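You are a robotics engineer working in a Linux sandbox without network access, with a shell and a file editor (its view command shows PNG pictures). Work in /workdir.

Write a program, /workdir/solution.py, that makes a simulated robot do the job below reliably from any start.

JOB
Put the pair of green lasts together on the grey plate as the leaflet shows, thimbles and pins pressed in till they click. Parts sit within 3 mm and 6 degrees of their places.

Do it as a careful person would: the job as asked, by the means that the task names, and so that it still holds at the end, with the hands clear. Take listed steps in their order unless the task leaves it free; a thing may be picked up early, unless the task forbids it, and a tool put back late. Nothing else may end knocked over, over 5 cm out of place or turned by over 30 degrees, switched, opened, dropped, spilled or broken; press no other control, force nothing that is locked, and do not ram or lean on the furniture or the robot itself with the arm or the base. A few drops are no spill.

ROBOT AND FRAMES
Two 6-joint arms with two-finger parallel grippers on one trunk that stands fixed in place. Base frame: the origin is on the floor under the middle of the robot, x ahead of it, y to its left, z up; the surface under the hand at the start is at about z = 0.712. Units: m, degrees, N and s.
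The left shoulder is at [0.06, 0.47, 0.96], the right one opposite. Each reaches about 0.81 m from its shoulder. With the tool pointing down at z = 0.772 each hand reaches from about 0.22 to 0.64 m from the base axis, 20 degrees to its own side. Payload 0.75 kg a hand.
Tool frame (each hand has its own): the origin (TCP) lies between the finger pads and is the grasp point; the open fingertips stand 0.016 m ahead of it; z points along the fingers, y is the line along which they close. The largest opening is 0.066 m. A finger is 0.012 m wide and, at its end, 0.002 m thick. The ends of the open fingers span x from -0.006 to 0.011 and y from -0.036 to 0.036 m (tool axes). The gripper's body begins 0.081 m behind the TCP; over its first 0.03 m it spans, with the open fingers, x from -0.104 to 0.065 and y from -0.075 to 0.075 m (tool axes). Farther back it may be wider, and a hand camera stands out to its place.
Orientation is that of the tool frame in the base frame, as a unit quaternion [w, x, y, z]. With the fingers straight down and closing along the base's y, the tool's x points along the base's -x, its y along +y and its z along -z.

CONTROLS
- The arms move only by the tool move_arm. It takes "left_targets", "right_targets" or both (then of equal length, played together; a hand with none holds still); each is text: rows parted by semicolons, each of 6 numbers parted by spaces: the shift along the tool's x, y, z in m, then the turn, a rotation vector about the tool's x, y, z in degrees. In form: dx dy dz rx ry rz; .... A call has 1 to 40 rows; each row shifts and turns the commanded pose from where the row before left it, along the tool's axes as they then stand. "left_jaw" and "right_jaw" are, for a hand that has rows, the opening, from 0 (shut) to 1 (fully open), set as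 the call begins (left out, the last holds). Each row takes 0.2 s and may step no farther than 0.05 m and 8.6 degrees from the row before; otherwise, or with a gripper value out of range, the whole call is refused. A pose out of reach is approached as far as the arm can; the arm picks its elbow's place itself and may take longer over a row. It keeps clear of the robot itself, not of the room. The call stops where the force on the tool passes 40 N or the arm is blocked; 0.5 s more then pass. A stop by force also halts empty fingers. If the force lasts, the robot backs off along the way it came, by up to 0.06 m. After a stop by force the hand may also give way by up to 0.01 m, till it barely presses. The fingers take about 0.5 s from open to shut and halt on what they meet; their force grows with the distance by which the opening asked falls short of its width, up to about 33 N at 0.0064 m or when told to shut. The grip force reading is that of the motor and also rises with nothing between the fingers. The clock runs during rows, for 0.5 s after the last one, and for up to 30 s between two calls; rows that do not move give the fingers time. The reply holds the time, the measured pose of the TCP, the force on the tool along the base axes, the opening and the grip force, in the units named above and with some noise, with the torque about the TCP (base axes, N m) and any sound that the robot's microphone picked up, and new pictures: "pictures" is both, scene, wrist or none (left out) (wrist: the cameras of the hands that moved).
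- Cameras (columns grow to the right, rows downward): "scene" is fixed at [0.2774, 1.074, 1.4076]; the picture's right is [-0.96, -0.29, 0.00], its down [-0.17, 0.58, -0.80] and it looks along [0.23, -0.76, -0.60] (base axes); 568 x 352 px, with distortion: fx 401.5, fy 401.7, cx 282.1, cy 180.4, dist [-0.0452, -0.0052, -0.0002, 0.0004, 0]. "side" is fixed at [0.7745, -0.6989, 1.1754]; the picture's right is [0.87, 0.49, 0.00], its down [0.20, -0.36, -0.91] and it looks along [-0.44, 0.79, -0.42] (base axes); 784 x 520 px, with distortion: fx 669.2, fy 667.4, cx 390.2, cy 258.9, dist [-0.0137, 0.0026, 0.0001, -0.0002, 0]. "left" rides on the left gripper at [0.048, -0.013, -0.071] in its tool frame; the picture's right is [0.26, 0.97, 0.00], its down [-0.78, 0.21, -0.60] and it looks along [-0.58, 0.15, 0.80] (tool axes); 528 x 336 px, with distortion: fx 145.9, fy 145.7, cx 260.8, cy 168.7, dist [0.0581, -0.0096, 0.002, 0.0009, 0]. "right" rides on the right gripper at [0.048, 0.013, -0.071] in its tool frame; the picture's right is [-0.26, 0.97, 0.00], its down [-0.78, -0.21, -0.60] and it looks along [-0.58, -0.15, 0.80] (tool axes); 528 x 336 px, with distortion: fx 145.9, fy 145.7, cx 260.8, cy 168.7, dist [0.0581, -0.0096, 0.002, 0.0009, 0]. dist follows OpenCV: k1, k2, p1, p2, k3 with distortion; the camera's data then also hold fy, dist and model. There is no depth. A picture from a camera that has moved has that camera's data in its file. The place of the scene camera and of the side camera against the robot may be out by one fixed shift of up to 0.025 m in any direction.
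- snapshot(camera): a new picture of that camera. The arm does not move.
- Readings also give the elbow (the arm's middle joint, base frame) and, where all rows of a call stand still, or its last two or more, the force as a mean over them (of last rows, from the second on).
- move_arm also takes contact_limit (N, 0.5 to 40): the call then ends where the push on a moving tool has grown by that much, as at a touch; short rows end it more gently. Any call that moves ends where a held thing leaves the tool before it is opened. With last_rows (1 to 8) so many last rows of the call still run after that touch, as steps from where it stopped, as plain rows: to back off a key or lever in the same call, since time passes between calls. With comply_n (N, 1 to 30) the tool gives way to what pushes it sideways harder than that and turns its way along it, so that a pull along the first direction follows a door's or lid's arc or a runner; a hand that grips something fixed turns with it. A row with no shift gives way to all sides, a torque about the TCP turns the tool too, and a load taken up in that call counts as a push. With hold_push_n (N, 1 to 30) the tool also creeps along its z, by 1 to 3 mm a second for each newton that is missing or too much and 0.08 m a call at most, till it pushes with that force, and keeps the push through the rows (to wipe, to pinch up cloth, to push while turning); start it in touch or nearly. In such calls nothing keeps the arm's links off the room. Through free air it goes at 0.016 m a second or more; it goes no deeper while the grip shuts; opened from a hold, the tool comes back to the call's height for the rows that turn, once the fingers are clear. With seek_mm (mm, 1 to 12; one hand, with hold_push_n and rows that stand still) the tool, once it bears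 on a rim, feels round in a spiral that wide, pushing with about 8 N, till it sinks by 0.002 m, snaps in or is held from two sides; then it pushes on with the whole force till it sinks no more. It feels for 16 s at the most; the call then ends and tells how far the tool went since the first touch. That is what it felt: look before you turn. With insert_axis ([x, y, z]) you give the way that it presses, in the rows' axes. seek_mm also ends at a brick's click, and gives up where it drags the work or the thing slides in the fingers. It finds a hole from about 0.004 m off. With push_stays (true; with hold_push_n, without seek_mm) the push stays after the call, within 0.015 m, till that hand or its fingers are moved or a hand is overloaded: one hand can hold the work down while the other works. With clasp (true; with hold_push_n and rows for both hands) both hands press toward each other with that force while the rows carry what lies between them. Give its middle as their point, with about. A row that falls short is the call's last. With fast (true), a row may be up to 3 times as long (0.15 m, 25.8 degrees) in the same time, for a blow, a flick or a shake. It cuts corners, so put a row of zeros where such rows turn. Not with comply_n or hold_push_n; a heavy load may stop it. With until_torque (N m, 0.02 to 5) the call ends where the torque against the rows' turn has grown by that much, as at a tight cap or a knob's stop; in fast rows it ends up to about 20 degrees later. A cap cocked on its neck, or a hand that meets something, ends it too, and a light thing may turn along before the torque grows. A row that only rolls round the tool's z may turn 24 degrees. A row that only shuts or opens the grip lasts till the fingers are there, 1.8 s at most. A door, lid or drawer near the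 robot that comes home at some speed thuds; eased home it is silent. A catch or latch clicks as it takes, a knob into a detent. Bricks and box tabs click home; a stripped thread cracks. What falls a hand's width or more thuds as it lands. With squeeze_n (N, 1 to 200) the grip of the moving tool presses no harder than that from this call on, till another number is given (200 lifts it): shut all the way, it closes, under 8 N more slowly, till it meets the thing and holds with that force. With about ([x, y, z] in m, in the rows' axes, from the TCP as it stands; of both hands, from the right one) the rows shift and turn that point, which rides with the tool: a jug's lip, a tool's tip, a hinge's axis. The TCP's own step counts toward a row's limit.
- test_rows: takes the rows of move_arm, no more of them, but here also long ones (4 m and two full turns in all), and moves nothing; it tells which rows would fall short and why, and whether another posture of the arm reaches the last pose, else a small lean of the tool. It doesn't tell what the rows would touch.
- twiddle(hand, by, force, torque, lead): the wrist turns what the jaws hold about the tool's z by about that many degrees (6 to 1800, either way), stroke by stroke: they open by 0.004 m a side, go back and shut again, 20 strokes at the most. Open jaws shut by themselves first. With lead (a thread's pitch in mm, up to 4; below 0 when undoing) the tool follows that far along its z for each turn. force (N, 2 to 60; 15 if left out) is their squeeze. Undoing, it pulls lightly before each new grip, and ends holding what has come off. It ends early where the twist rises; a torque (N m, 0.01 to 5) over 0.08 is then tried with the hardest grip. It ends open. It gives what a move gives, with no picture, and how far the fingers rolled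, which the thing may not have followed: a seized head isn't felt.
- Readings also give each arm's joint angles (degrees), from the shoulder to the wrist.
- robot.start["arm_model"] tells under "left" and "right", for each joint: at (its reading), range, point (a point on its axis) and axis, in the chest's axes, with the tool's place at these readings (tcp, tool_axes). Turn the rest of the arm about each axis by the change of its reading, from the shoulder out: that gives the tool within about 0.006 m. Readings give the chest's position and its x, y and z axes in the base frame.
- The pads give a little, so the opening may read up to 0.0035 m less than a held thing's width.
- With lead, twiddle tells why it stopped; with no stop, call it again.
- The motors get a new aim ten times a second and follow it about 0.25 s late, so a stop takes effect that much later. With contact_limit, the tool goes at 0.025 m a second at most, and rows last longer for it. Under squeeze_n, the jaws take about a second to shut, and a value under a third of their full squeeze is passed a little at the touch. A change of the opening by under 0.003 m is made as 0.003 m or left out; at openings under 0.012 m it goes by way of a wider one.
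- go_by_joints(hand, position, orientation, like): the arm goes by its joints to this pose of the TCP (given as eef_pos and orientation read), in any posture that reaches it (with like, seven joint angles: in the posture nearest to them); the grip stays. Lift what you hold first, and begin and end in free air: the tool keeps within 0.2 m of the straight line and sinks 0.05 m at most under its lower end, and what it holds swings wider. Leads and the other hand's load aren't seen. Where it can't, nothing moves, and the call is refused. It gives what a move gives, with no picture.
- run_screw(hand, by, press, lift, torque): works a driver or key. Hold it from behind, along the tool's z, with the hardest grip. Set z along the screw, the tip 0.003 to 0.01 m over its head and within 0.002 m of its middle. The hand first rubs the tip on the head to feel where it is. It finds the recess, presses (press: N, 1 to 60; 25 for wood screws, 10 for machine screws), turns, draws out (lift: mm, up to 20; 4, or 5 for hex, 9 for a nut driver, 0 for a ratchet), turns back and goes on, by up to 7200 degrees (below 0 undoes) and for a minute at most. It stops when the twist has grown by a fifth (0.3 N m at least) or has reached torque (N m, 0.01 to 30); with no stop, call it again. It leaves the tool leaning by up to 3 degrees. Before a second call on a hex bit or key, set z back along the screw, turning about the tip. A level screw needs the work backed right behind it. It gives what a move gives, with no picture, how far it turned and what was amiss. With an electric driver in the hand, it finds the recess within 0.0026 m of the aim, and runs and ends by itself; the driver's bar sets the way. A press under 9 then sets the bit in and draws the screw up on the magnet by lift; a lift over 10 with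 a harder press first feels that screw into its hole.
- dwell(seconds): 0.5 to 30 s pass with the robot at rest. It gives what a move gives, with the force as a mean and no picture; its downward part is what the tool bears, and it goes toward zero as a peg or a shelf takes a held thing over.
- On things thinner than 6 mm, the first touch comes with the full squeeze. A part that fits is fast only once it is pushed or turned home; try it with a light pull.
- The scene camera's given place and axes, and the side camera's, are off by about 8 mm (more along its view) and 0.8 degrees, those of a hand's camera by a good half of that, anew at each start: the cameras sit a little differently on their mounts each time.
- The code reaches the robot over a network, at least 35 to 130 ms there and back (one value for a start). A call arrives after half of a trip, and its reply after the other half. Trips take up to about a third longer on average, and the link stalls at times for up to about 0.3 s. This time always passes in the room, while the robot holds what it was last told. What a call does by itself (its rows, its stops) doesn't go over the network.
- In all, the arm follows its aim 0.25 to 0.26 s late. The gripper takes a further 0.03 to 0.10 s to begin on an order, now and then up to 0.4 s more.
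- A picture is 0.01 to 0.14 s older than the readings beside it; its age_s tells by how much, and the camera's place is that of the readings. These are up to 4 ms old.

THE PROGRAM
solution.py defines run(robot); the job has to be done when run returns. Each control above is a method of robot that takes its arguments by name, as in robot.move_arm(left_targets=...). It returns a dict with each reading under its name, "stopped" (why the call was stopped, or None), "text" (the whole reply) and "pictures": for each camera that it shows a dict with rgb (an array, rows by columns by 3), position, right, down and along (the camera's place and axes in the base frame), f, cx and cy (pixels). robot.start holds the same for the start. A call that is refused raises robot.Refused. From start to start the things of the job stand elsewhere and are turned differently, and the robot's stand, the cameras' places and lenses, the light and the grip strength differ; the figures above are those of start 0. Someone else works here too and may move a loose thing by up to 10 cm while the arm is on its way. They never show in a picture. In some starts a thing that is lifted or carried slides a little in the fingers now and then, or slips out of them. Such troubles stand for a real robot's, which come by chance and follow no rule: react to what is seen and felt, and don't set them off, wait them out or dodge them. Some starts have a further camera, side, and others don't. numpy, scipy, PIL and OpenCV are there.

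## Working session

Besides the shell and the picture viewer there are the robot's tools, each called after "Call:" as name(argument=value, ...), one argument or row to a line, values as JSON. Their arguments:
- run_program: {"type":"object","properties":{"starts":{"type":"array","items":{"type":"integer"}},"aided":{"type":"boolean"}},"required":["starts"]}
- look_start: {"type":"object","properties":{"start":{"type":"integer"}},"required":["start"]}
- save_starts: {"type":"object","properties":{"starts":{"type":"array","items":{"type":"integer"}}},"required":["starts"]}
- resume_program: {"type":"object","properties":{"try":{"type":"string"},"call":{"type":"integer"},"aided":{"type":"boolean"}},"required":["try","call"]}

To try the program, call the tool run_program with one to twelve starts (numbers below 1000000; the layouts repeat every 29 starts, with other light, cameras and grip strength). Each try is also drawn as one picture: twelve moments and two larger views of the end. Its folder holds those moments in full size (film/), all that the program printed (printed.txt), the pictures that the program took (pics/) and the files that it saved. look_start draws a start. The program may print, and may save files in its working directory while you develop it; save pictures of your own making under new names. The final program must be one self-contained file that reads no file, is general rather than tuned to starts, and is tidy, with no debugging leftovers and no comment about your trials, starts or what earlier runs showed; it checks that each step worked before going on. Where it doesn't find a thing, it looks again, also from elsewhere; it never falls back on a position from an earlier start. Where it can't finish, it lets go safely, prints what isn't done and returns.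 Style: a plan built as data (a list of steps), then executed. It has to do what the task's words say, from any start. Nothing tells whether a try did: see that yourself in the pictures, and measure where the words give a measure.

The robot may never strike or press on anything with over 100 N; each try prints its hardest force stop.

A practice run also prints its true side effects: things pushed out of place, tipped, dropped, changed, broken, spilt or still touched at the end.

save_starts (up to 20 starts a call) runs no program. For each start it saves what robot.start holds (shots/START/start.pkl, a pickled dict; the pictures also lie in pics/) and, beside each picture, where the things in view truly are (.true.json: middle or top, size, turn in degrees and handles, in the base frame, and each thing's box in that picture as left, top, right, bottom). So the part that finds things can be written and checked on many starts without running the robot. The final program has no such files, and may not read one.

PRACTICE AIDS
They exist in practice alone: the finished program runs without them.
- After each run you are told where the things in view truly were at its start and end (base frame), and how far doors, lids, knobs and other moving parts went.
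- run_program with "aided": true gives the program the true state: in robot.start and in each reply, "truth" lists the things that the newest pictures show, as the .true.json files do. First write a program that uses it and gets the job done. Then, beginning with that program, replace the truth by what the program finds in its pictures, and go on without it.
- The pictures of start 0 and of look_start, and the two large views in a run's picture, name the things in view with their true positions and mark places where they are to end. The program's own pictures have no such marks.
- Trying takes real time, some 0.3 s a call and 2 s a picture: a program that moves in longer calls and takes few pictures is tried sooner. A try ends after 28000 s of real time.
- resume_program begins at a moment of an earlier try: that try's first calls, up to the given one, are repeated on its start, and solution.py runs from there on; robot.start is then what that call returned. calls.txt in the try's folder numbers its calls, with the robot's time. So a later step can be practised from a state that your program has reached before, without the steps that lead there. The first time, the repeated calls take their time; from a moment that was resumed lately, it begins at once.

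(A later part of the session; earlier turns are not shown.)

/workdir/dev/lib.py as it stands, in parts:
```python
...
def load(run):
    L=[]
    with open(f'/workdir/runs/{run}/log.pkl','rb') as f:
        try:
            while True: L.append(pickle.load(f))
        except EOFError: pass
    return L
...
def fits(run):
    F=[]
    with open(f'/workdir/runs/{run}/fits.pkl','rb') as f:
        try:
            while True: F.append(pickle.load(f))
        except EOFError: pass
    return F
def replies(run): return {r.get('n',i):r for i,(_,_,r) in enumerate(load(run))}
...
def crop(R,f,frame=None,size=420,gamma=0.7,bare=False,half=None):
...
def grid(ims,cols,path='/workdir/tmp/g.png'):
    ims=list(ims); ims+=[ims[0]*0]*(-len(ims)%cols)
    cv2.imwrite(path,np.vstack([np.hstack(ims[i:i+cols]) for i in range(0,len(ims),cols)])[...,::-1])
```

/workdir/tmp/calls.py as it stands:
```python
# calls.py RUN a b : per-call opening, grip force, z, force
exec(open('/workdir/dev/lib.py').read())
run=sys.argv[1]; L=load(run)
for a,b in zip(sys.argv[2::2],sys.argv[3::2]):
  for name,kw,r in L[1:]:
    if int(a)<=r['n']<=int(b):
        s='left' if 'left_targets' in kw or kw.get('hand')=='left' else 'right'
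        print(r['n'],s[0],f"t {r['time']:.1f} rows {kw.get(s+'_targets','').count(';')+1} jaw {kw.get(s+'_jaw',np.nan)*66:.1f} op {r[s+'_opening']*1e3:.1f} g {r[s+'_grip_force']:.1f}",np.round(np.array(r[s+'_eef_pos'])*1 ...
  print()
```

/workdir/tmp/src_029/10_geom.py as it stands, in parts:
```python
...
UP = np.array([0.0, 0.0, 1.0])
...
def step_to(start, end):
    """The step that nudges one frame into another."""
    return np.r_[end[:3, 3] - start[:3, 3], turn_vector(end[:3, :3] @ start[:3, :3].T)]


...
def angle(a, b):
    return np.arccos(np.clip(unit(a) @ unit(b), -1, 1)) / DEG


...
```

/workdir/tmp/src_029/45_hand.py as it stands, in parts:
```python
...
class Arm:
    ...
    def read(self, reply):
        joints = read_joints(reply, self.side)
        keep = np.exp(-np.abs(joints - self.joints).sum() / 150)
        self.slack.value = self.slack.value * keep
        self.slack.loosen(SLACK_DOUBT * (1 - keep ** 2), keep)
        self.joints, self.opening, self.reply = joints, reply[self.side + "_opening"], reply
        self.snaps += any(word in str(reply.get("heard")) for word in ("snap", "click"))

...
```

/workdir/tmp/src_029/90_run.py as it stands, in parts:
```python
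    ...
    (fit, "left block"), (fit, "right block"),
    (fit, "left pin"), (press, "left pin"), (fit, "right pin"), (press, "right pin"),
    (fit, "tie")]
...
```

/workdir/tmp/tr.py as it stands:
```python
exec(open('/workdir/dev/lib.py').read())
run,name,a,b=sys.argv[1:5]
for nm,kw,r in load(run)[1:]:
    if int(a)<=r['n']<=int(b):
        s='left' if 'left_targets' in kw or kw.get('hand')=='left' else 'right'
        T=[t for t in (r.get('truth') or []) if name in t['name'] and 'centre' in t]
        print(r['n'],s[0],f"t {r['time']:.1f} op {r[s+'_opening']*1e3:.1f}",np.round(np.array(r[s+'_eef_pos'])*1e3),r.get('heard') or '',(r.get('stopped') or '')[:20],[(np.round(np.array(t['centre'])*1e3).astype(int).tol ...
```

```bash
cd /workdir && python3 tmp/tr.py 029_start89 "right instep" 556 568 | cut -c1-200; python3 tmp/calls.py 029_start89 556 562; python3 - <<'E'
exec(open('/workdir/dev/lib.py').read())
for nm,kw,r in load('029_start89')[1:]:
    if r['n']==560: print(kw); print(r['text'])
E
python3 tmp/tr.py 029_start88 "brass pin" 659 748 | cut -c1-200
```

```text
556 r t 1107.8 op 44.4 [366. -86. 729.]   [([395, -85, 728], 14.0, 0)]
557 r t 1108.5 op 44.4 [366. -86. 729.]   [([395, -85, 728], 14.0, 0)]
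558 r t 1110.1 op 44.4 [366. -87. 750.]   [([395, -86, 747], 14.0, 0)]
559 r t 1110.8 op 44.4 [366. -87. 750.]   [([395, -86, 748], 14.0, 0)]
560 r t 1113.7 op 0.0 [368. -76. 815.] thud stopped in row 8 (ri [([220, -23, 55], -88.0, 132)]
561 r t 1115.0 op 20.0 [369. -76. 815.]   [([223, -21, 56], -97.0, 123)]
562 r t 1123.1 op 20.0 [ 275. -349. 1007.]   [([223, -21, 56], -97.0, 123)]
563 r t 1123.9 op 20.0 [ 271. -360. 1001.]   [([223, -21, 56], -97.0, 123)]
564 r t 1130.7 op 66.0 [415. -89. 822.]   [([223, -21, 56], -97.0, 123)]
565 r t 1131.5 op 66.0 [415. -89. 822.]   [([223, -21, 56], -97.0, 123)]
566 r t 1136.1 op 66.0 [424. -85. 815.]   [([223, -21, 56], -97.0, 123)]
567 r t 1136.8 op 66.0 [424. -85. 815.]   [([223, -21, 56], -97.0, 123)]
568 r t 1143.0 op 66.0 [ 399. -184.  848.]   [([223, -21, 56], -97.0, 123)]
556 r t 1107.8 rows 3 jaw 0.0 op 44.4 g 32.8 [366.4 -86.  729.4] [-1 -1 11]   
557 r t 1108.5 rows 1 jaw nan op 44.4 g 32.6 [366.4 -86.  729.4] [-1  0 11] P  
558 r t 1110.1 rows 4 jaw nan op 44.4 g 32.6 [366.  -86.7 749.6] [ 4  7 -4]   
559 r t 1110.8 rows 1 jaw nan op 44.4 g 32.9 [365.9 -86.8 749.7] [ 6  6 -5] P  
560 r t 1113.7 rows 29 jaw nan op 0.0 g 24.1 [368.4 -76.5 815.2] [0 0 1]  thud stopped in row 8 (right hand): the held thing left
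561 r t 1115.0 rows 3 jaw 20.0 op 20.0 g 0.0 [368.8 -75.6 814.9] [ 4  4 -1]   
562 r t 1123.1 rows 37 jaw nan op 20.0 g 0.2 [ 274.7 -349.  1006.7] [4 2 2]   

{'right_targets': '0.0015727 -0.0024890 -0.0183631 0.4553641 0.4133632 -0.0691496; 0.0022045 -0.0031474 -0.0181063 0.3435255 0.2822141 -0.0802142; 0.0000675 -0.0010426 -0.0162598 0.0283752 -0.0472977 -0.0703826; 0.0000535 -0.0010449 -0.0162595 0.0279674 -0.0465687 -0.0749827; -0.0068993 0.0039176 0.0204377 -1.6657019 -1.7751481 0.3521468; 0.0023124 -0.0048924 0.0001569 -0.0090197 -0.0399671 4.4158763; 0.0018465 -0.0050187 0.0001086 -0.0060147 -0.0331943 4.4156577; 0.0013611 -0.0050787 0.0001197 -0.0090440 -0.0320766 4.4156856; 0.0008784 -0.0050924 0.0001307 -0.0119408 -0.0306996 4.4157229; 0.0004026 -0.0050607 0.0001418 -0.0146847 -0.0290769 4.4157693; -0.0000620 -0.0049849 0.0001528 -0.0172565 -0.0272238 4.4158248; -0.0005113 -0.0048666 0.0001638 -0.0196385 -0.0251565 4.4158894; -0.0009415 -0.0047078 0.0001748 -0.0218140 -0.0228925 4.4159630; -0.0013489 -0.0045111 0.0001857 -0.0237680 -0.0204505 4.4160454; -0.0017302 -0.0042789 0.0001966 -0.0254868 -0.0178502 4.4161366; -0.0020823 -0.0040144 0.0002075 -0.0269580 -0.0151122 4.4162366; -0.0024023 -0.0037209 0.0002184 -0.0281712 -0.0122582 4.4163452; -0.0026881 -0.0034017 0.0002292 -0.0291172 -0.0093105 4.4164623; -0.0029374 -0.0030608 0.0002399 -0.0297888 -0.0062924 4.4165879; -0.0031486 -0.0027018 0.0002506 -0.0301804 -0.0032274 4.4167219; -0.0033206 -0.0023288 0.0002613 -0.0302884 -0.0001402 4.4168641; -0.0034524 -0.0019460 0.0002719 -0.0301109 0.0029447 4.4170145; -0.0035435 -0.0015573 0.0002824 -0.0296482 0.0060019 4.4171730; -0.0035941 -0.0011669 0.0002928 -0.0289027 0.0090064 4.4173394; -0.0036043 -0.0007789 0.0003032 -0.0278789 0.0119327 4.4175137; -0.0035751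 -0.0003974 0.0003135 -0.0265835 0.0147558 4.4176957; -0.0035075 -0.0000261 0.0003237 -0.0250254 0.0174510 4.4178854; -0.0034031 0.0003311 0.0003339 -0.0232159 0.0199938 4.4180827; 0.0000000 0.0000000 0.0000000 0.0000000 0.0000000 0.0000000'}
time: 1113.7
left_eef_pos: [0.2693, 0.36, 0.9996]
left_orientation: [-0.003, -0.002, 1.0, 0.001]
left_ft_force: [-0.8, -0.4, 0.6]
left_wrist_torque: [0.06, 0.01, 0.0]
left_opening: 0.0658
left_grip_force: 0.1
left_joint angles: [27.7, -21.8, 0.0, 123.6, 0.0, 78.5, 27.8]
left_elbow: [0.0098, 0.496, 1.2612]
right_eef_pos: [0.3684, -0.0765, 0.8152]
right_orientation: [-0.028, 0.999, -0.018, 0.001]
right_ft_force: [0.0, 0.2, 0.7]
right_wrist_torque: [-0.02, 0.09, 0.0]
right_opening: 0.0
right_grip_force: 24.1
right_joint angles: [51.2, 37.4, 0.0, 82.1, 2.2, 57.9, -127.8]
right_elbow: [0.204, -0.291, 1.1621]
right joints allow a turn about the tool's z of: [300.0, -40.0]
chest position: [-0.0001, -0.0001, 0.9601]
chest axes: [[1.0, 0.0, 0.0], [0.0, 1.0, 0.0], [0.0, 0.0, 1.0]]
heard: thud
stopped in row 8 (right hand): the held thing left the tool; the commanded pose is now the measured one
659 r t 1261.4 op 11.5 [ 376. -274.  798.]   [([334, -275, 745], -90.0, 0), ([376, -275, 765], -90.0, 0)]
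660 r t 1262.6 op 11.5 [ 376. -274.  818.]   [([334, -275, 745], -90.0, 0), ([376, -275, 785], -90.0, 0)]
661 r t 1263.4 op 11.5 [ 376. -275.  818.]   [([334, -275, 745], -90.0, 0), ([376, -275, 785], -90.0, 0)]
662 r t 1270.7 op 11.5 [338.  65. 875.]   [([334, -275, 745], -90.0, 0), ([340, 63, 840], 166.0, 1)]
663 r t 1271.5 op 11.5 [339.  66. 875.]   [([334, -275, 745], -90.0, 0), ([341, 63, 839], 166.0, 1)]
664 r t 1274.8 op 11.5 [343.  65. 876.]   [([334, -275, 745], -90.0, 0), ([342, 58, 841], 166.0, 8)]
665 r t 1275.5 op 11.5 [343.  65. 876.]   [([334, -275, 745], -90.0, 0), ([342, 58, 841], 166.0, 8)]
666 r t 1277.2 op 11.5 [343.  65. 862.]   [([334, -275, 745], -90.0, 0), ([342, 58, 827], 166.0, 8)]
667 r t 1278.0 op 11.5 [343.  64. 861.]   [([334, -275, 745], -90.0, 0), ([342, 58, 826], 166.0, 8)]
668 r t 1279.4 op 11.5 [342.  64. 859.]   [([334, -275, 745], -90.0, 0), ([341, 58, 824], 166.0, 8)]
669 r t 1280.3 op 11.5 [342.  67. 862.]   [([334, -275, 745], -90.0, 0), ([342, 61, 827], 166.0, 8)]
670 r t 1281.1 op 11.5 [343.  66. 862.]   [([334, -275, 745], -90.0, 0), ([342, 59, 827], 166.0, 8)]
671 r t 1282.1 op 11.5 [343.  65. 859.]   [([334, -275, 745], -90.0, 0), ([342, 59, 824], 166.0, 8)]
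672 l t 1289.8 op 66.1 [242. 162. 890.]   [([334, -275, 745], -90.0, 0), ([342, 59, 824], 166.0, 8)]
673 r t 1290.6 op 11.5 [343.  65. 860.]   [([334, -275, 745], -90.0, 0), ([342, 59, 824], 166.0, 8)]
674 l t 1291.7 op 66.1 [242. 162. 890.]   [([334, -275, 745], -90.0, 0), ([342, 59, 824], 166.0, 8)]
675 l t 1299.1 op 66.1 [ 276.  354. 1002.]   [([334, -275, 745], -90.0, 0), ([342, 59, 824], 166.0, 8)]
676 l t 1299.9 op 66.1 [ 270.  359. 1001.]   [([334, -275, 745], -90.0, 0), ([342, 59, 824], 166.0, 8)]
677 r t 1303.2 op 11.5 [341.  64. 877.]   [([334, -275, 745], -90.0, 0), ([343, 62, 842], 166.0, 3)]
678 r t 1303.9 op 11.5 [341.  64. 877.]   [([334, -275, 745], -90.0, 0), ([343, 62, 842], 166.0, 3)]
679 r t 1308.4 op 11.5 [346.  66. 873.]   [([334, -275, 745], -90.0, 0), ([342, 59, 839], 151.0, 14)]
680 r t 1309.2 op 11.5 [346.  66. 873.]   [([334, -275, 745], -90.0, 0), ([342, 59, 839], 151.0, 14)]
681 r t 1310.7 op 11.5 [344.  67. 874.]   [([334, -275, 745], -90.0, 0), ([340, 60, 840], 151.0, 13)]
682 r t 1311.8 op 11.5 [344.  69. 867.]   [([334, -275, 745], -90.0, 0), ([340, 61, 832], 152.0, 13)]
683 r t 1312.6 op 11.5 [344.  69. 867.]   [([334, -275, 745], -90.0, 0), ([340, 61, 832], 152.0, 13)]
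684 r t 1314.0 op 11.5 [341.  62. 862.]   [([334, -275, 745], -90.0, 0), ([337, 54, 828], 151.0, 15)]
685 r t 1314.8 op 11.5 [344.  66. 867.]   [([334, -275, 745], -90.0, 0), ([340, 59, 832], 151.0, 14)]
686 r t 1316.0 op 11.5 [344.  67. 855.]   [([334, -275, 745], -90.0, 0), ([341, 60, 821], 151.0, 13)]
687 l t 1325.9 op 66.1 [264. 173. 943.]   [([334, -275, 745], -90.0, 0), ([341, 60, 820], 151.0, 13)]
688 l t 1329.2 op 66.1 [309. 198. 890.]   [([334, -275, 745], -90.0, 0), ([341, 60, 820], 151.0, 13)]
689 r t 1330.0 op 11.5 [344.  67. 855.]   [([334, -275, 745], -90.0, 0), ([341, 60, 820], 151.0, 13)]
690 l t 1331.2 op 66.1 [309. 198. 890.]   [([334, -275, 745], -90.0, 0), ([341, 60, 820], 151.0, 13)]
691 l t 1340.3 op 66.1 [235. 264. 966.]   [([334, -275, 745], -90.0, 0), ([341, 59, 820], 152.0, 13)]
692 l t 1343.7 op 66.1 [ 276.  354. 1002.]   [([334, -275, 745], -90.0, 0), ([341, 59, 820], 152.0, 13)]
693 l t 1344.5 op 66.1 [ 271.  359. 1001.]   [([334, -275, 745], -90.0, 0), ([341, 59, 820], 152.0, 13)]
694 r t 1349.1 op 11.5 [341.  66. 879.]   [([334, -275, 745], -90.0, 0), ([343, 65, 843], 169.0, 2)]
695 r t 1349.9 op 11.5 [341.  66. 879.]   [([334, -275, 745], -90.0, 0), ([343, 65, 843], 169.0, 2)]
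696 r t 1351.0 op 11.5 [341.  65. 878.]   [([334, -275, 745], -90.0, 0), ([343, 63, 842], 169.0, 2)]
697 r t 1352.2 op 11.5 [341.  65. 863.]   [([334, -275, 745], -90.0, 0), ([344, 63, 827], 169.0, 2)]
698 r t 1353.0 op 11.5 [341.  65. 863.]   [([334, -275, 745], -90.0, 0), ([344, 63, 827], 169.0, 2)]
699 r t 1357.9 op 11.5 [344.  66. 875.]   [([334, -275, 745], -90.0, 0), ([342, 57, 840], 168.0, 14)]
700 r t 1358.7 op 11.5 [344.  66. 875.]   [([334, -275, 745], -90.0, 0), ([342, 57, 840], 168.0, 14)]
701 r t 1360.3 op 11.5 [342.  67. 862.]   [([334, -275, 745], -90.0, 0), ([340, 58, 827], 169.0, 14)]
702 r t 1361.0 op 11.5 [342.  68. 862.]   [([334, -275, 745], -90.0, 0), ([340, 58, 827], 169.0, 14)]
703 r t 1362.2 op 11.5 [342.  67. 857.]   [([334, -275, 745], -90.0, 0), ([340, 58, 823], 169.0, 14)]
704 l t 1372.4 op 66.1 [267. 174. 940.]   [([334, -275, 745], -90.0, 0), ([340, 58, 823], 169.0, 14)]
705 l t 1375.6 op 66.1 [309. 198. 891.]   [([334, -275, 745], -90.0, 0), ([340, 58, 823], 169.0, 14)]
706 r t 1376.4 op 11.5 [342.  68. 857.]   [([334, -275, 745], -90.0, 0), ([340, 58, 823], 169.0, 14)]
707 l t 1377.5 op 66.1 [309. 198. 891.]   [([334, -275, 745], -90.0, 0), ([340, 58, 823], 169.0, 14)]
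708 l t 1386.8 op 66.1 [234. 264. 967.]   [([334, -275, 745], -90.0, 0), ([340, 58, 823], 169.0, 14)]
709 l t 1390.2 op 66.1 [ 276.  353. 1001.]   [([334, -275, 745], -90.0, 0), ([340, 58, 823], 169.0, 14)]
710 l t 1391.0 op 66.1 [ 271.  359. 1000.]   [([334, -275, 745], -90.0, 0), ([340, 58, 823], 169.0, 14)]
711 r t 1395.5 op 11.5 [342.  68. 880.]   [([334, -275, 745], -90.0, 0), ([345, 66, 844], 169.0, 1)]
712 r t 1396.2 op 11.5 [342.  68. 880.]   [([334, -275, 745], -90.0, 0), ([345, 66, 844], 169.0, 1)]
713 r t 1397.8 op 11.5 [341.  70. 895.]   [([334, -275, 745], -90.0, 0), ([343, 68, 859], 169.0, 1)]
714 r t 1403.9 op 11.5 [ 376. -272.  862.]   [([334, -275, 745], -90.0, 0), ([377, -280, 828], -163.0, 12)]
715 r t 1404.7 op 11.5 [ 376. -272.  862.]   [([334, -275, 745], -90.0, 0), ([377, -280, 828], -163.0, 12)]
716 r t 1407.3 op 11.5 [ 377. -272.  808.]   [([334, -275, 745], -90.0, 0), ([377, -281, 775], -163.0, 12)]
717 r t 1408.0 op 11.5 [ 377. -272.  808.]   [([334, -275, 745], -90.0, 0), ([377, -281, 775], -163.0, 12)]
718 r t 1409.0 op 11.5 [ 376. -272.  802.]   [([334, -275, 745], -90.0, 0), ([376, -280, 769], -163.0, 11)]
719 l t 1418.0 op 66.1 [ 409. -137.  852.]   [([334, -275, 745], -90.0, 0), ([376, -280, 768], -163.0, 11)]
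720 l t 1419.0 op 66.1 [ 409. -144.  843.]   [([334, -275, 745], -90.0, 0), ([376, -280, 768], -163.0, 11)]
721 r t 1419.8 op 11.5 [ 376. -272.  801.]   [([334, -275, 745], -90.0, 0), ([376, -280, 768], -163.0, 11)]
722 l t 1420.7 op 66.1 [ 409. -144.  843.]   [([334, -275, 745], -90.0, 0), ([376, -280, 768], -163.0, 11)]
723 r t 1421.6 op 11.5 [ 376. -271.  800.]   [([334, -275, 745], -90.0, 0), ([376, -280, 767], -163.0, 12)]
724 r t 1422.6 op 11.5 [ 376. -271.  800.]   [([334, -275, 745], -90.0, 0), ([377, -279, 767], -162.0, 11)]
725 r t 1423.4 op 11.5 [ 376. -272.  800.]   [([334, -275, 745], -90.0, 0), ([377, -280, 766], -162.0, 11)]
726 r t 1424.2 op 11.5 [ 376. -271.  797.]   [([334, -275, 745], -90.0, 0), ([376, -279, 763], -162.0, 12)]
727 r t 1424.9 op 11.5 [ 376. -270.  796.]   [([334, -275, 746], -90.0, 0), ([377, -279, 763], -163.0, 12)]
728 r t 1425.7 op 11.5 [ 377. -269.  796.]   [([334, -275, 746], -90.0, 1), ([377, -278, 763], -163.0, 13)]
729 r t 1426.5 op 11.5 [ 377. -269.  796.]   [([334, -275, 746], -90.0, 1), ([377, -278, 763], -163.0, 14)]
730 r t 1427.3 op 11.5 [ 377. -269.  796.]   [([334, -275, 746], -90.0, 1), ([377, -278, 763], -162.0, 14)]
731 r t 1428.2 op 11.5 [ 379. -270.  802.]   [([334, -275, 745], -90.0, 0), ([380, -280, 769], -163.0, 14)]
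732 r t 1429.0 op 11.5 [ 380. -270.  802.]   [([334, -275, 745], -90.0, 0), ([380, -279, 769], -163.0, 14)]
733 l t 1430.0 op 66.1 [ 409. -144.  843.]   [([334, -275, 745], -90.0, 0), ([380, -279, 769], -163.0, 14)]
734 r t 1430.8 op 11.5 [ 376. -269.  803.]   [([334, -275, 745], -90.0, 0), ([377, -279, 770], -162.0, 14)]
735 r t 1431.6 op 11.5 [ 376. -270.  803.]   [([334, -275, 745], -90.0, 0), ([376, -279, 770], -162.0, 15)]
736 r t 1432.4 op 11.5 [ 376. -270.  803.]   [([334, -275, 745], -90.0, 0), ([376, -280, 770], -162.0, 15)]
737 r t 1433.4 op 11.5 [ 378. -270.  802.]   [([334, -275, 745], -90.0, 0), ([378, -279, 770], -162.0, 14)]
738 r t 1434.1 op 11.5 [ 376. -271.  801.]   [([334, -275, 745], -90.0, 0), ([376, -280, 768], -162.0, 14)]
739 r t 1434.9 op 11.5 [ 376. -271.  801.]   [([334, -275, 745], -90.0, 0), ([376, -280, 768], -162.0, 14)]
740 l t 1435.8 op 66.1 [ 409. -144.  843.]   [([334, -275, 745], -90.0, 0), ([376, -280, 768], -162.0, 14)]
741 r t 1436.9 op 11.5 [ 375. -271.  797.]   [([334, -275, 745], -90.0, 0), ([375, -281, 764], -162.0, 14)]
742 r t 1437.7 op 11.5 [ 375. -271.  795.]   [([334, -275, 746], -90.0, 0), ([375, -281, 763], -162.0, 15)]
743 r t 1438.5 op 11.5 [ 375. -270.  795.]   [([334, -275, 746], -90.0, 1), ([376, -280, 763], -163.0, 17)]
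744 r t 1439.3 op 11.5 [ 375. -272.  790.]   [([334, -295, 748], -90.0, 35), ([376, -286, 759], -167.0, 27)]
745 r t 1440.0 op 11.5 [ 374. -272.  786.]   [([339, -311, 725], 69.0, 96), ([375, -288, 756], -166.0, 30)]
746 r t 1441.0 op 11.5 [ 375. -270.  782.]   [([338, -306, 725], 36.0, 97), ([376, -285, 753], -166.0, 30)]
747 r t 1442.0 op 11.5 [ 375. -270.  778.]   [([338, -306, 725], 36.0, 97), ([376, -286, 748], -166.0, 30)]
748 r t 1443.4 op 20.3 [ 375. -271.  778.]   [([338, -306, 725], 36.0, 97), ([387, -322, 717], -142.0, 85)]
```

```bash
cd /workdir && grep -l "left the tool\|left the fingers" runs/*/notes.txt | while read f; do echo "## $f"; grep -n -B2 -A3 -m1 "left the tool\|left the fingers" $f | cut -c1-170 | grep -v '!!!!'; done | head -120; ls runs/*/notes.txt | wc -l
```

```text
## runs/017_start58/notes.txt
50- 322 in hand        l op 51.9 F [0 0 0] d -0.6 0.3 -1.9 | -0.2 0.0 0.2  T [455  62 756] y0 t1 est [450.6  62.7 757.3] y-0 t1
51- 324 lifted         l op 51.9 F [ 2 -2 -6] d -0.6 0.3 -1.9 | -0.2 0.0 0.2  T [455  62 774] y0 t1 est [450.5  63.1 774.8] y-0 t1
52: 325 ** heard None stopped stopped in row 5 (left hand): the held thing left the tool; the commanded pose is now the measured one
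## runs/017_start60/notes.txt
66- 530 at grasp       l op 55.9 F [-5  2  2] d -0.6 0.9 0.9 | 0.1 -0.1 0.1  T [347 371 727] y10 t0 est [349.9 367.9 727.4] y9 t1
67- 533 in hand        l op 43.3 F [-3  2  6] d 0.3 -0.2 -1.1 | -0.2 -0.1 -0.1  T [348 370 727] y10 t0 est [350.  366.5 727.5] y9 t1
69- 544 == left block cost 0.9 seat l op 65.9 F [ 1 -1  3]  T [349 370 727] y9 t0 est [351.5 365.9 727.4] y9 t1
70- 552 at grasp       l op 55.9 F [ 2 -1  2] d -0.5 0.6 -0.3 | -0.2 0.3 0.3  T [349 370 727] y9 t0 est [351.5 366.1 727.4] y8 t1
71- 555 in hand        l op 42.6 F [ 2 -2  7] d 0.2 -0.1 -0.1 | 0.1 0.5 -0.5  T [349 369 727] y9 t0 est [351.5 365.6 727.4] y8 t1
## runs/017_start62/notes.txt
60- 383 at grasp       l op 56.0 F [-4  2  3] d -0.3 0.4 -0.5 | 0.1 0.0 0.1  T [295 276 727] y18 t0 est [288.6 276.6 726.7] y18 t1
61- 386 in hand        l op 42.8 F [-4  4  8] d 1.8 -0.1 0.2 | -0.4 0.2 -0.1  T [295 275 727] y18 t0 est [288.9 275.1 726.9] y18 t0
62: 387 ** heard None stopped stopped in row 5 (left hand): the held thing left the tool; the commanded pose is now the measured one
64- 404 == left block cost 1.0 seat l op 65.8 F [-4  3  1]  T [283 267 727] y9 t0 est [277.3 267.4 727.3] y10 t0
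65- 413 at grasp       l op 55.8 F [0 0 2] d 0.3 0.2 -0.2 | -0.3 -0.2 -0.3  T [283 267 727] y9 t0 est [277.1 267.4 727.3] y8 t0
## runs/017_start68/notes.txt
88- 532 hover True     l op 40.3 F [ 3 -4 -3] d -0.0 0.3 4.3 | -0.5 -0.1 0.1  T [412  12 777] y0 t2 est [410.7  11.8 776.9] y0 t0
89- 539 down, short 14.8 l op 28.1 F [ 3 -4 16] d -1.3 0.8 -14.3 | 0.3 0.5 -0.2  T [413  12 771] y1 t0 est [411.8  11.5 786.4] y0 t1
90: 540 ** heard None stopped stopped in row 4 (left hand): the held thing left the tool; the commanded pose is now the measured one
## runs/017_start69/notes.txt
34- 340 at grasp       l op 66.0 F [-4  4  2] d -0.3 -0.0 0.0 | 0.0 0.2 0.1  T [365 175 744] y2 t0 est [367.1 180.6 743.4] y2 t0
35- 343 in hand        l op 52.0 F [-4  4  5] d 0.8 0.8 -0.4 | -0.4 0.2 0.1  T [365 174 744] y2 t0 est [366.8 180.  743.4] y2 t0
36: 344 ** heard None stopped stopped in row 4 (left hand): the held thing left the tool; the commanded pose is now the measured one
38- 361 == left body cost 0.4 seat l op 65.8 F [-6  5  1]  T [364 175 744] y-2 t0 est [365.8 180.2 743.6] y-1 t0
39- 369 at grasp       l op 65.8 F [-4  3  2] d 0.1 0.7 0.2 | 0.3 0.1 0.1  T [364 175 744] y-2 t0 est [365.5 180.  743.6] y-2 t0
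## runs/017_start72/notes.txt
97- 615 in hand        l op 43.4 F [-3  3  4] d 0.8 -0.0 -1.2 | 1.0 -0.2 0.5  T [282 182 728] y94 t0 est [287.9 176.6 727.2] y93 t1
98- 617 lifted         l op 43.4 F [ 4 -4 -5] d 0.8 -0.0 -1.2 | 1.0 -0.2 0.5  T [281 181 747] y94 t0 est [287.1 176.1 746.9] y93 t1
99: 618 ** heard None stopped stopped in row 7 (left hand): the held thing left the tool; the commanded pose is now the measured one
101- 635 == left block cost 1.6 seat l op 65.8 F [0 0 2]  T [341 165 727] y165 t0 est [348.1 160.1 727.3] y165 t0
102- 645 at grasp       l op 55.7 F [ 4 -5 -5] d 0.7 -0.2 -0.6 | 0.1 0.0 0.1  T [341 165 727] y165 t0 est [347.9 160.1 727.4] y165 t0
## runs/018_start60/notes.txt
6-x -8 z 4.5 sq 200 pitch 0 miss [-1.1  1.1 -0.3] F 3>5 dz 0.2 g 31 op 42.1 29.5 29.5  Tz 727 t0
7-x -16 z 0 sq 200 pitch 1 miss [-1.   0.5 -1.4] F 16>23 dz 1.1 g 31 op 44.2 44.2 44.2  Tz 739 t1
8: 673 ** heard None stopped stopped in row 2 (left hand): the held thing left the tool; the commanded pose is now the measured one
9-x -16 z 20 sq 200 miss [ 0.3 -0.6 -0. ] F -4>-0 g 31 op 28.7 LOST
10-unseen
11-x -16 z -1 sq 10 pitch 1 miss [-2.4  0.5 -2.4] F 14>24 dz 2.0 g 9 op 45.2 44.9 44.9  Tz 743 t1
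## runs/020_start75/notes.txt
13- 159 tuck           l op 44.7 F [ 0  1 15] d -1.1 0.5 -0.0 | 0.1 0.2 0.2  T [404 113 729] y-3 t3 est [403.9 113.8 728.2] y-1 t2
14- 160 tucked         l op 30.5 F [ 0  1 12] d -0.3 0.6 0.2 | 0.0 0.1 -0.2  T [403 113 729] y0 t3 est [403.9 113.8 728.2] y-1 t2
15: 161 ** heard None stopped stopped in row 4 (left hand): the held thing left the tool; the commanded pose is now the measured one
17- 173 tuck           l op 43.5 F [-1  4 15] d -0.6 -0.1 0.3 | 0.0 0.1 0.1  T [404 113 728] y-1 t0 est [403.6 114.3 727.5] y-1 t2
18- 174 tucked         l op 25.3 F [-1  2 12] d 0.1 0.2 0.4 | -0.1 0.0 0.4  T [404 113 728] y-1 t0 est [403.6 114.3 727.5] y-1 t2
## runs/020_start76/notes.txt
107- 704 == left block cost 0.8 seat r op 7.3 F [1 1 1]  T [462 -35 771] y1 t0 est [455.9 -36.8 775.8] y5 t7
108- 717 at grasp       r op 55.9 F [-5 -6  2] d 0.0 0.6 0.4 | 0.2 -0.1 0.0  T [462 -35 771] y1 t0 est [454.7 -36.9 775.6] y5 t6
109: 721 ** heard None stopped stopped in row 4 (right hand): the held thing left the tool; the commanded pose is now the measured one
111-     inspect left block mark 0.61 at [451. -42. 760.]
112-     inspect left block mark 0.59 at [496.  17. 712.]
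## runs/020_start78/notes.txt
12-saved 2 140
13- 153 tuck           l op 44.2 F [-2  4 10] d -0.7 0.2 0.6 | 0.1 0.0 0.1  T [406  64 730] y-1 t5 est [403.1  55.7 729.5] y-2 t6
14: 154 ** heard None stopped stopped in row 3 (left hand): the held thing left the tool; the commanded pose is now the measured one
16- 165 tuck           l op 43.5 F [-2  4 10] d -0.4 0.2 0.4 | -0.2 -0.1 -0.1  T [403  64 728] y-2 t0 est [400.5  55.4 728.5] y-4 t4
17- 166 tucked         l op 25.8 F [-1  2 10] d -0.5 0.8 0.6 | -0.1 -0.1 0.1  T [403  64 728] y-2 t0 est [400.5  55.4 728.5] y-4 t4
## runs/020_start86/notes.txt
86- 525 lifted         r op 41.2 F [ 8  4 -4] d 0.5 -0.6 1.1 | 3.6 0.4 0.3  T [ 437 -203  745] y172 t4 est [ 436.7 -204.1  745.8] y172 t3
87- 533 hover [1]      r op 41.2 F [ 5  6 -1] d -3.2 2.1 4.4 | 0.1 -0.4 0.4  T [517 -25 779] y0 t1 est [514.7 -26.1 779.7] y-0 t0
89- 542 ** heard None stopped stopped in row 4 (right hand): the held thing left the tool; the commanded pose is now the measured one
91-     inspect right block mark 0.75 at [512. -22. 761.]
## runs/029_start104/notes.txt
23-saved 4 177
24- 192 tuck           l op 43.2 F [-1  2 14] d -0.8 0.9 0.0 | 0.3 0.2 -0.2  T [404  28 729] y0 t3 est [404.1  28.9 728.2] y-1 t4
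25: 193 ** heard None stopped stopped in row 3 (left hand): the held thing left the tool; the commanded pose is now the measured one
26- 193 tucked         l op 25.5 F [-2  3  5] d 0.3 0.2 2.1 | -0.0 0.0 -0.2  T [405  45 730] y-32 t0 est [404.1  28.9 728.2] y-1 t4
27- 223 tuck           l op 51.5 F [-5  7  0] d -1.4 1.4 -3.3 | 0.2 0.3 -0.0  T [404  50 730] y-29 t0 est [402.9  28.3 730.6] y0 t6
28- 224 tucked         l op 34.6 F [ 2 -2  0] d -1.6 1.7 -3.7 | 0.3 0.3 -0.0  T [404  50 730] y-29 t0 est [402.9  28.3 730.6] y0 t6
## runs/029_start106/notes.txt
123- 782 == right block cost 5.4 relay r op 65.7 F [0 1 2]  T [ 212 -161  727] y17 t0 est [ 209.1 -166.5  728.4] y16 t0
124- 795 at grasp       r op 56.4 F [ 0 -3 16] d -0.2 -0.3 1.1 | -0.4 -0.4 -0.3  T [ 212 -161  727] y17 t0 est [ 209.3 -165.9  728.5] y17 t0
125: 798 ** heard None stopped stopped in row 7 (right hand): the held thing left the tool; the commanded pose is now the measured one
126-     inspect right block mark 0.40 at [ 230. -156.  713.]
127-     inspect right block mark 0.75 at [ 206. -157.  712.]
128- 816 == right block cost 4.7 relay r op 66.0 F [0 0 4]  T [ 216 -152  727] y16 t0 est [ 213.1 -156.7  727.4] y16 t0
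## runs/029_start89/notes.txt
91- 554 at grasp       r op 57.3 F [-3 -2 16] d -0.4 -0.7 1.6 | -0.1 0.3 0.1  T [395 -85 727] y14 t0 est [388.5 -92.6 727.8] y12 t0
92- 559 lifted         r op 44.4 F [ 6  6 -5] d -0.4 -0.1 -1.6 | -0.1 -0.5 -0.1  T [395 -86 748] y14 t0 est [388.4 -93.1 748.2] y12 t0
93: 560 ** heard thud stopped stopped in row 8 (right hand): the held thing left the tool; the commanded pose is now the measured one
95-     inspect right block mark 0.17 at [ 397. -160.  712.]
47
```

```bash
cd /workdir && python3 - <<'E'
exec(open('/workdir/dev/lib.py').read())
run='029_start88'; R=replies(run); F=[f for f in fits(run) if f['name']=='left pin' and 655<=f['n']<=700]
for f in F: print(f['n'],f['side'],f"w {f['worth']:.2f} s {f['surprise']:.1f} c {f['count']} sound {f['sound']} step",np.round(step_to(f['guess'],f['frame'])*np.r_[[1e3]*3,[57.3]*3],1),'tilt',round(angle(f['frame'][:3,2],UP)),np.round(np.sqrt(np.diag(f['doubt']))*np.r_[[1e3]*3,[57.3]*3],1))
sel=[f for f in F if f['n'] in (661,663)]
grid([crop(R,f,size=330,half=35) for f in sel][:11]+[crop(R,sel[-1],size=330,half=35,bare=True)],4)
E
```

```text
661 right w 0.61 s 1.8 c 48 sound True step [ 0.2  0.1  0.7 -0.2  0.1 -0. ] tilt 1 [0.8 0.5 0.8 0.7 1.1 0.8]
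661 right w 0.63 s 0.4 c 47 sound True step [ 0.7 -0.1  1.5 -0.4 -0.  -0.1] tilt 1 [3.1 1.  3.1 2.6 7.9 1.9]
663 right w 0.51 s 1.1 c 43 sound True step [ 0.3  0.4 -0.5  0.3  0.4 -0. ] tilt 1 [0.6 0.7 0.8 1.  0.8 0.8]
663 right w 0.60 s 1.6 c 38 sound True step [ 1.3  1.6 -0.8  6.8 -4.1 -0.1] tilt 7 [1.7 2.9 3.1 7.2 4.1 1.9]
663 right w 0.60 s 1.6 c 38 sound True step [ 1.3  1.6 -0.8  6.8 -4.1 -0.1] tilt 7 [1.7 2.9 3.1 7.2 4.1 1.9]
665 right w 0.63 s 0.6 c 38 sound True step [-0.3 -0.6  0.6  0.4 -0.3 -0. ] tilt 0 [0.9 1.1 1.8 1.3 1.1 1.9]
665 right w 0.64 s 0.1 c 37 sound True step [-0.4 -0.7  0.4 -0.9  0.8 -0.1] tilt 2 [1.8 3.  3.5 7.2 4.2 2.5]
667 right w 0.63 s 0.9 c 38 sound True step [-0.3 -0.7  0.7  0.3 -0.3 -0. ] tilt 0 [0.9 1.1 1.8 1.3 1.1 1.9]
667 right w 0.66 s 0.2 c 39 sound True step [-0.5 -1.1  1.1  0.  -0.  -0. ] tilt 1 [1.8 3.  3.5 7.2 4.2 2.5]
673 right w 0.64 s 0.7 c 38 sound True step [-0.2 -0.4  0.4 -0.  -0.3  0. ] tilt 0 [0.9 1.1 1.8 1.3 1.1 1.9]
673 right w 0.65 s 0.3 c 41 sound True step [-0.2 -0.4 -0.3 -3.5  2.2  0. ] tilt 5 [1.8 3.  3.5 7.2 4.2 2.5]
674 left w 0.31 s 3.7 c 42 sound False step [-1.3 -1.1  1.6 -0.8  0.8 -0. ] tilt 2 [2.6 2.4 1.9 1.5 1.3 2. ]
674 left w 0.55 s 2.3 c 45 sound True step [ 0.7 -1.9  1.4 -9.2  4.2  0.3] tilt 11 [3.  3.7 3.6 7.2 4.3 2.6]
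674 left w 0.55 s 2.3 c 45 sound True step [ 0.7 -1.9  1.4 -9.2  4.2  0.3] tilt 11 [3.  3.7 3.6 7.2 4.3 2.6]
678 right w 0.54 s 5.0 c 46 sound True step [ 0.   0.2 -1.5  2.6  1.  -0.4] tilt 3 [0.7 0.8 1.1 1.6 1.7 2.5]
678 right w 0.62 s 3.8 c 35 sound True step [ 0.4  0.3 -0.1 13.3 -7.7 -0.4] tilt 15 [1.7 2.9 3.2 7.3 4.4 3. ]
678 right w 0.62 s 3.8 c 35 sound True step [ 0.4  0.3 -0.1 13.3 -7.7 -0.4] tilt 15 [1.7 2.9 3.2 7.3 4.4 3. ]
680 right w 0.62 s 1.0 c 34 sound True step [-0.7 -0.6  1.1  0.4  0.2  0.1] tilt 1 [1.  0.8 1.9 1.1 1.2 3. ]
680 right w 0.65 s 0.4 c 35 sound True step [-1.  -0.8  1.6  0.5  0.5  0. ] tilt 1 [2.4 2.4 3.6 6.1 5.7 3.4]
683 right w 0.58 s 0.4 c 33 sound True step [-0.4 -0.4  0.6  0.   0.1  0.2] tilt 0 [1.  0.8 1.9 1.1 1.2 3. ]
683 right w 0.63 s 1.1 c 39 sound True step [-0.8 -0.4 -0.4 -4.1  5.1 -0.1] tilt 7 [2.4 2.4 3.6 6.1 5.7 3.4]
689 right w 0.56 s 1.3 c 33 sound True step [-0.2 -0.1  0.5  1.1 -0.6  0. ] tilt 1 [1.  0.8 1.9 1.1 1.2 3. ]
689 right w 0.57 s 1.5 c 39 sound True step [-0.4  0.2 -1.2 -4.2  5.5 -0.1] tilt 7 [2.4 2.4 3.6 6.1 5.7 3.4]
690 left w 0.16 s 0.3 c 43 sound False step [-0.5  0.3  0.9  0.   0.2 -0.3] tilt 1 [1.5 3.1 2.  1.3 1.4 3.1]
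690 left w 0.66 s 3.7 c 43 sound True step [ -1.1  -0.7  -0.5 -10.1  10.9  -0.4] tilt 15 [2.6 3.9 3.6 6.1 5.8 3.5]
690 left w 0.66 s 3.7 c 43 sound True step [ -1.1  -0.7  -0.5 -10.1  10.9  -0.4] tilt 15 [2.6 3.9 3.6 6.1 5.8 3.5]
695 right w 0.54 s 3.4 c 44 sound True step [ 0.1  0.9 -0.4  2.6  0.8 -1.1] tilt 3 [0.7 0.9 1.1 1.9 1.5 3.3]
695 right w 0.60 s 1.2 c 39 sound True step [ 0.9  2.1 -1.   6.9 -3.  -0.3] tilt 8 [1.6 3.  3.2 7.4 4.2 3.7]
698 right w 0.48 s 2.2 c 44 sound True step [-0.1  0.8 -0.5  1.7  0.2 -0.8] tilt 2 [0.7 0.9 1.1 1.9 1.5 3.3]
698 right w 0.58 s 3.6 c 34 sound True step [ 0.8  1.7  0.1 13.5 -7.1 -0.5] tilt 15 [1.6 3.  3.2 7.5 4.1 3.7]
698 right w 0.58 s 3.6 c 34 sound True step [ 0.8  1.7  0.1 13.5 -7.1 -0.5] tilt 15 [1.6 3.  3.2 7.5 4.1 3.7]
700 right w 0.62 s 1.3 c 33 sound True step [-0.4 -0.9  1.4  0.  -0.3 -0.1] tilt 0 [0.8 1.  2.  1.3 1.2 3.7]
700 right w 0.65 s 0.5 c 37 sound True step [-0.4 -0.9  0.6 -3.2  2.5 -0.3] tilt 4 [1.7 3.  3.6 7.3 4.  4.1]
```

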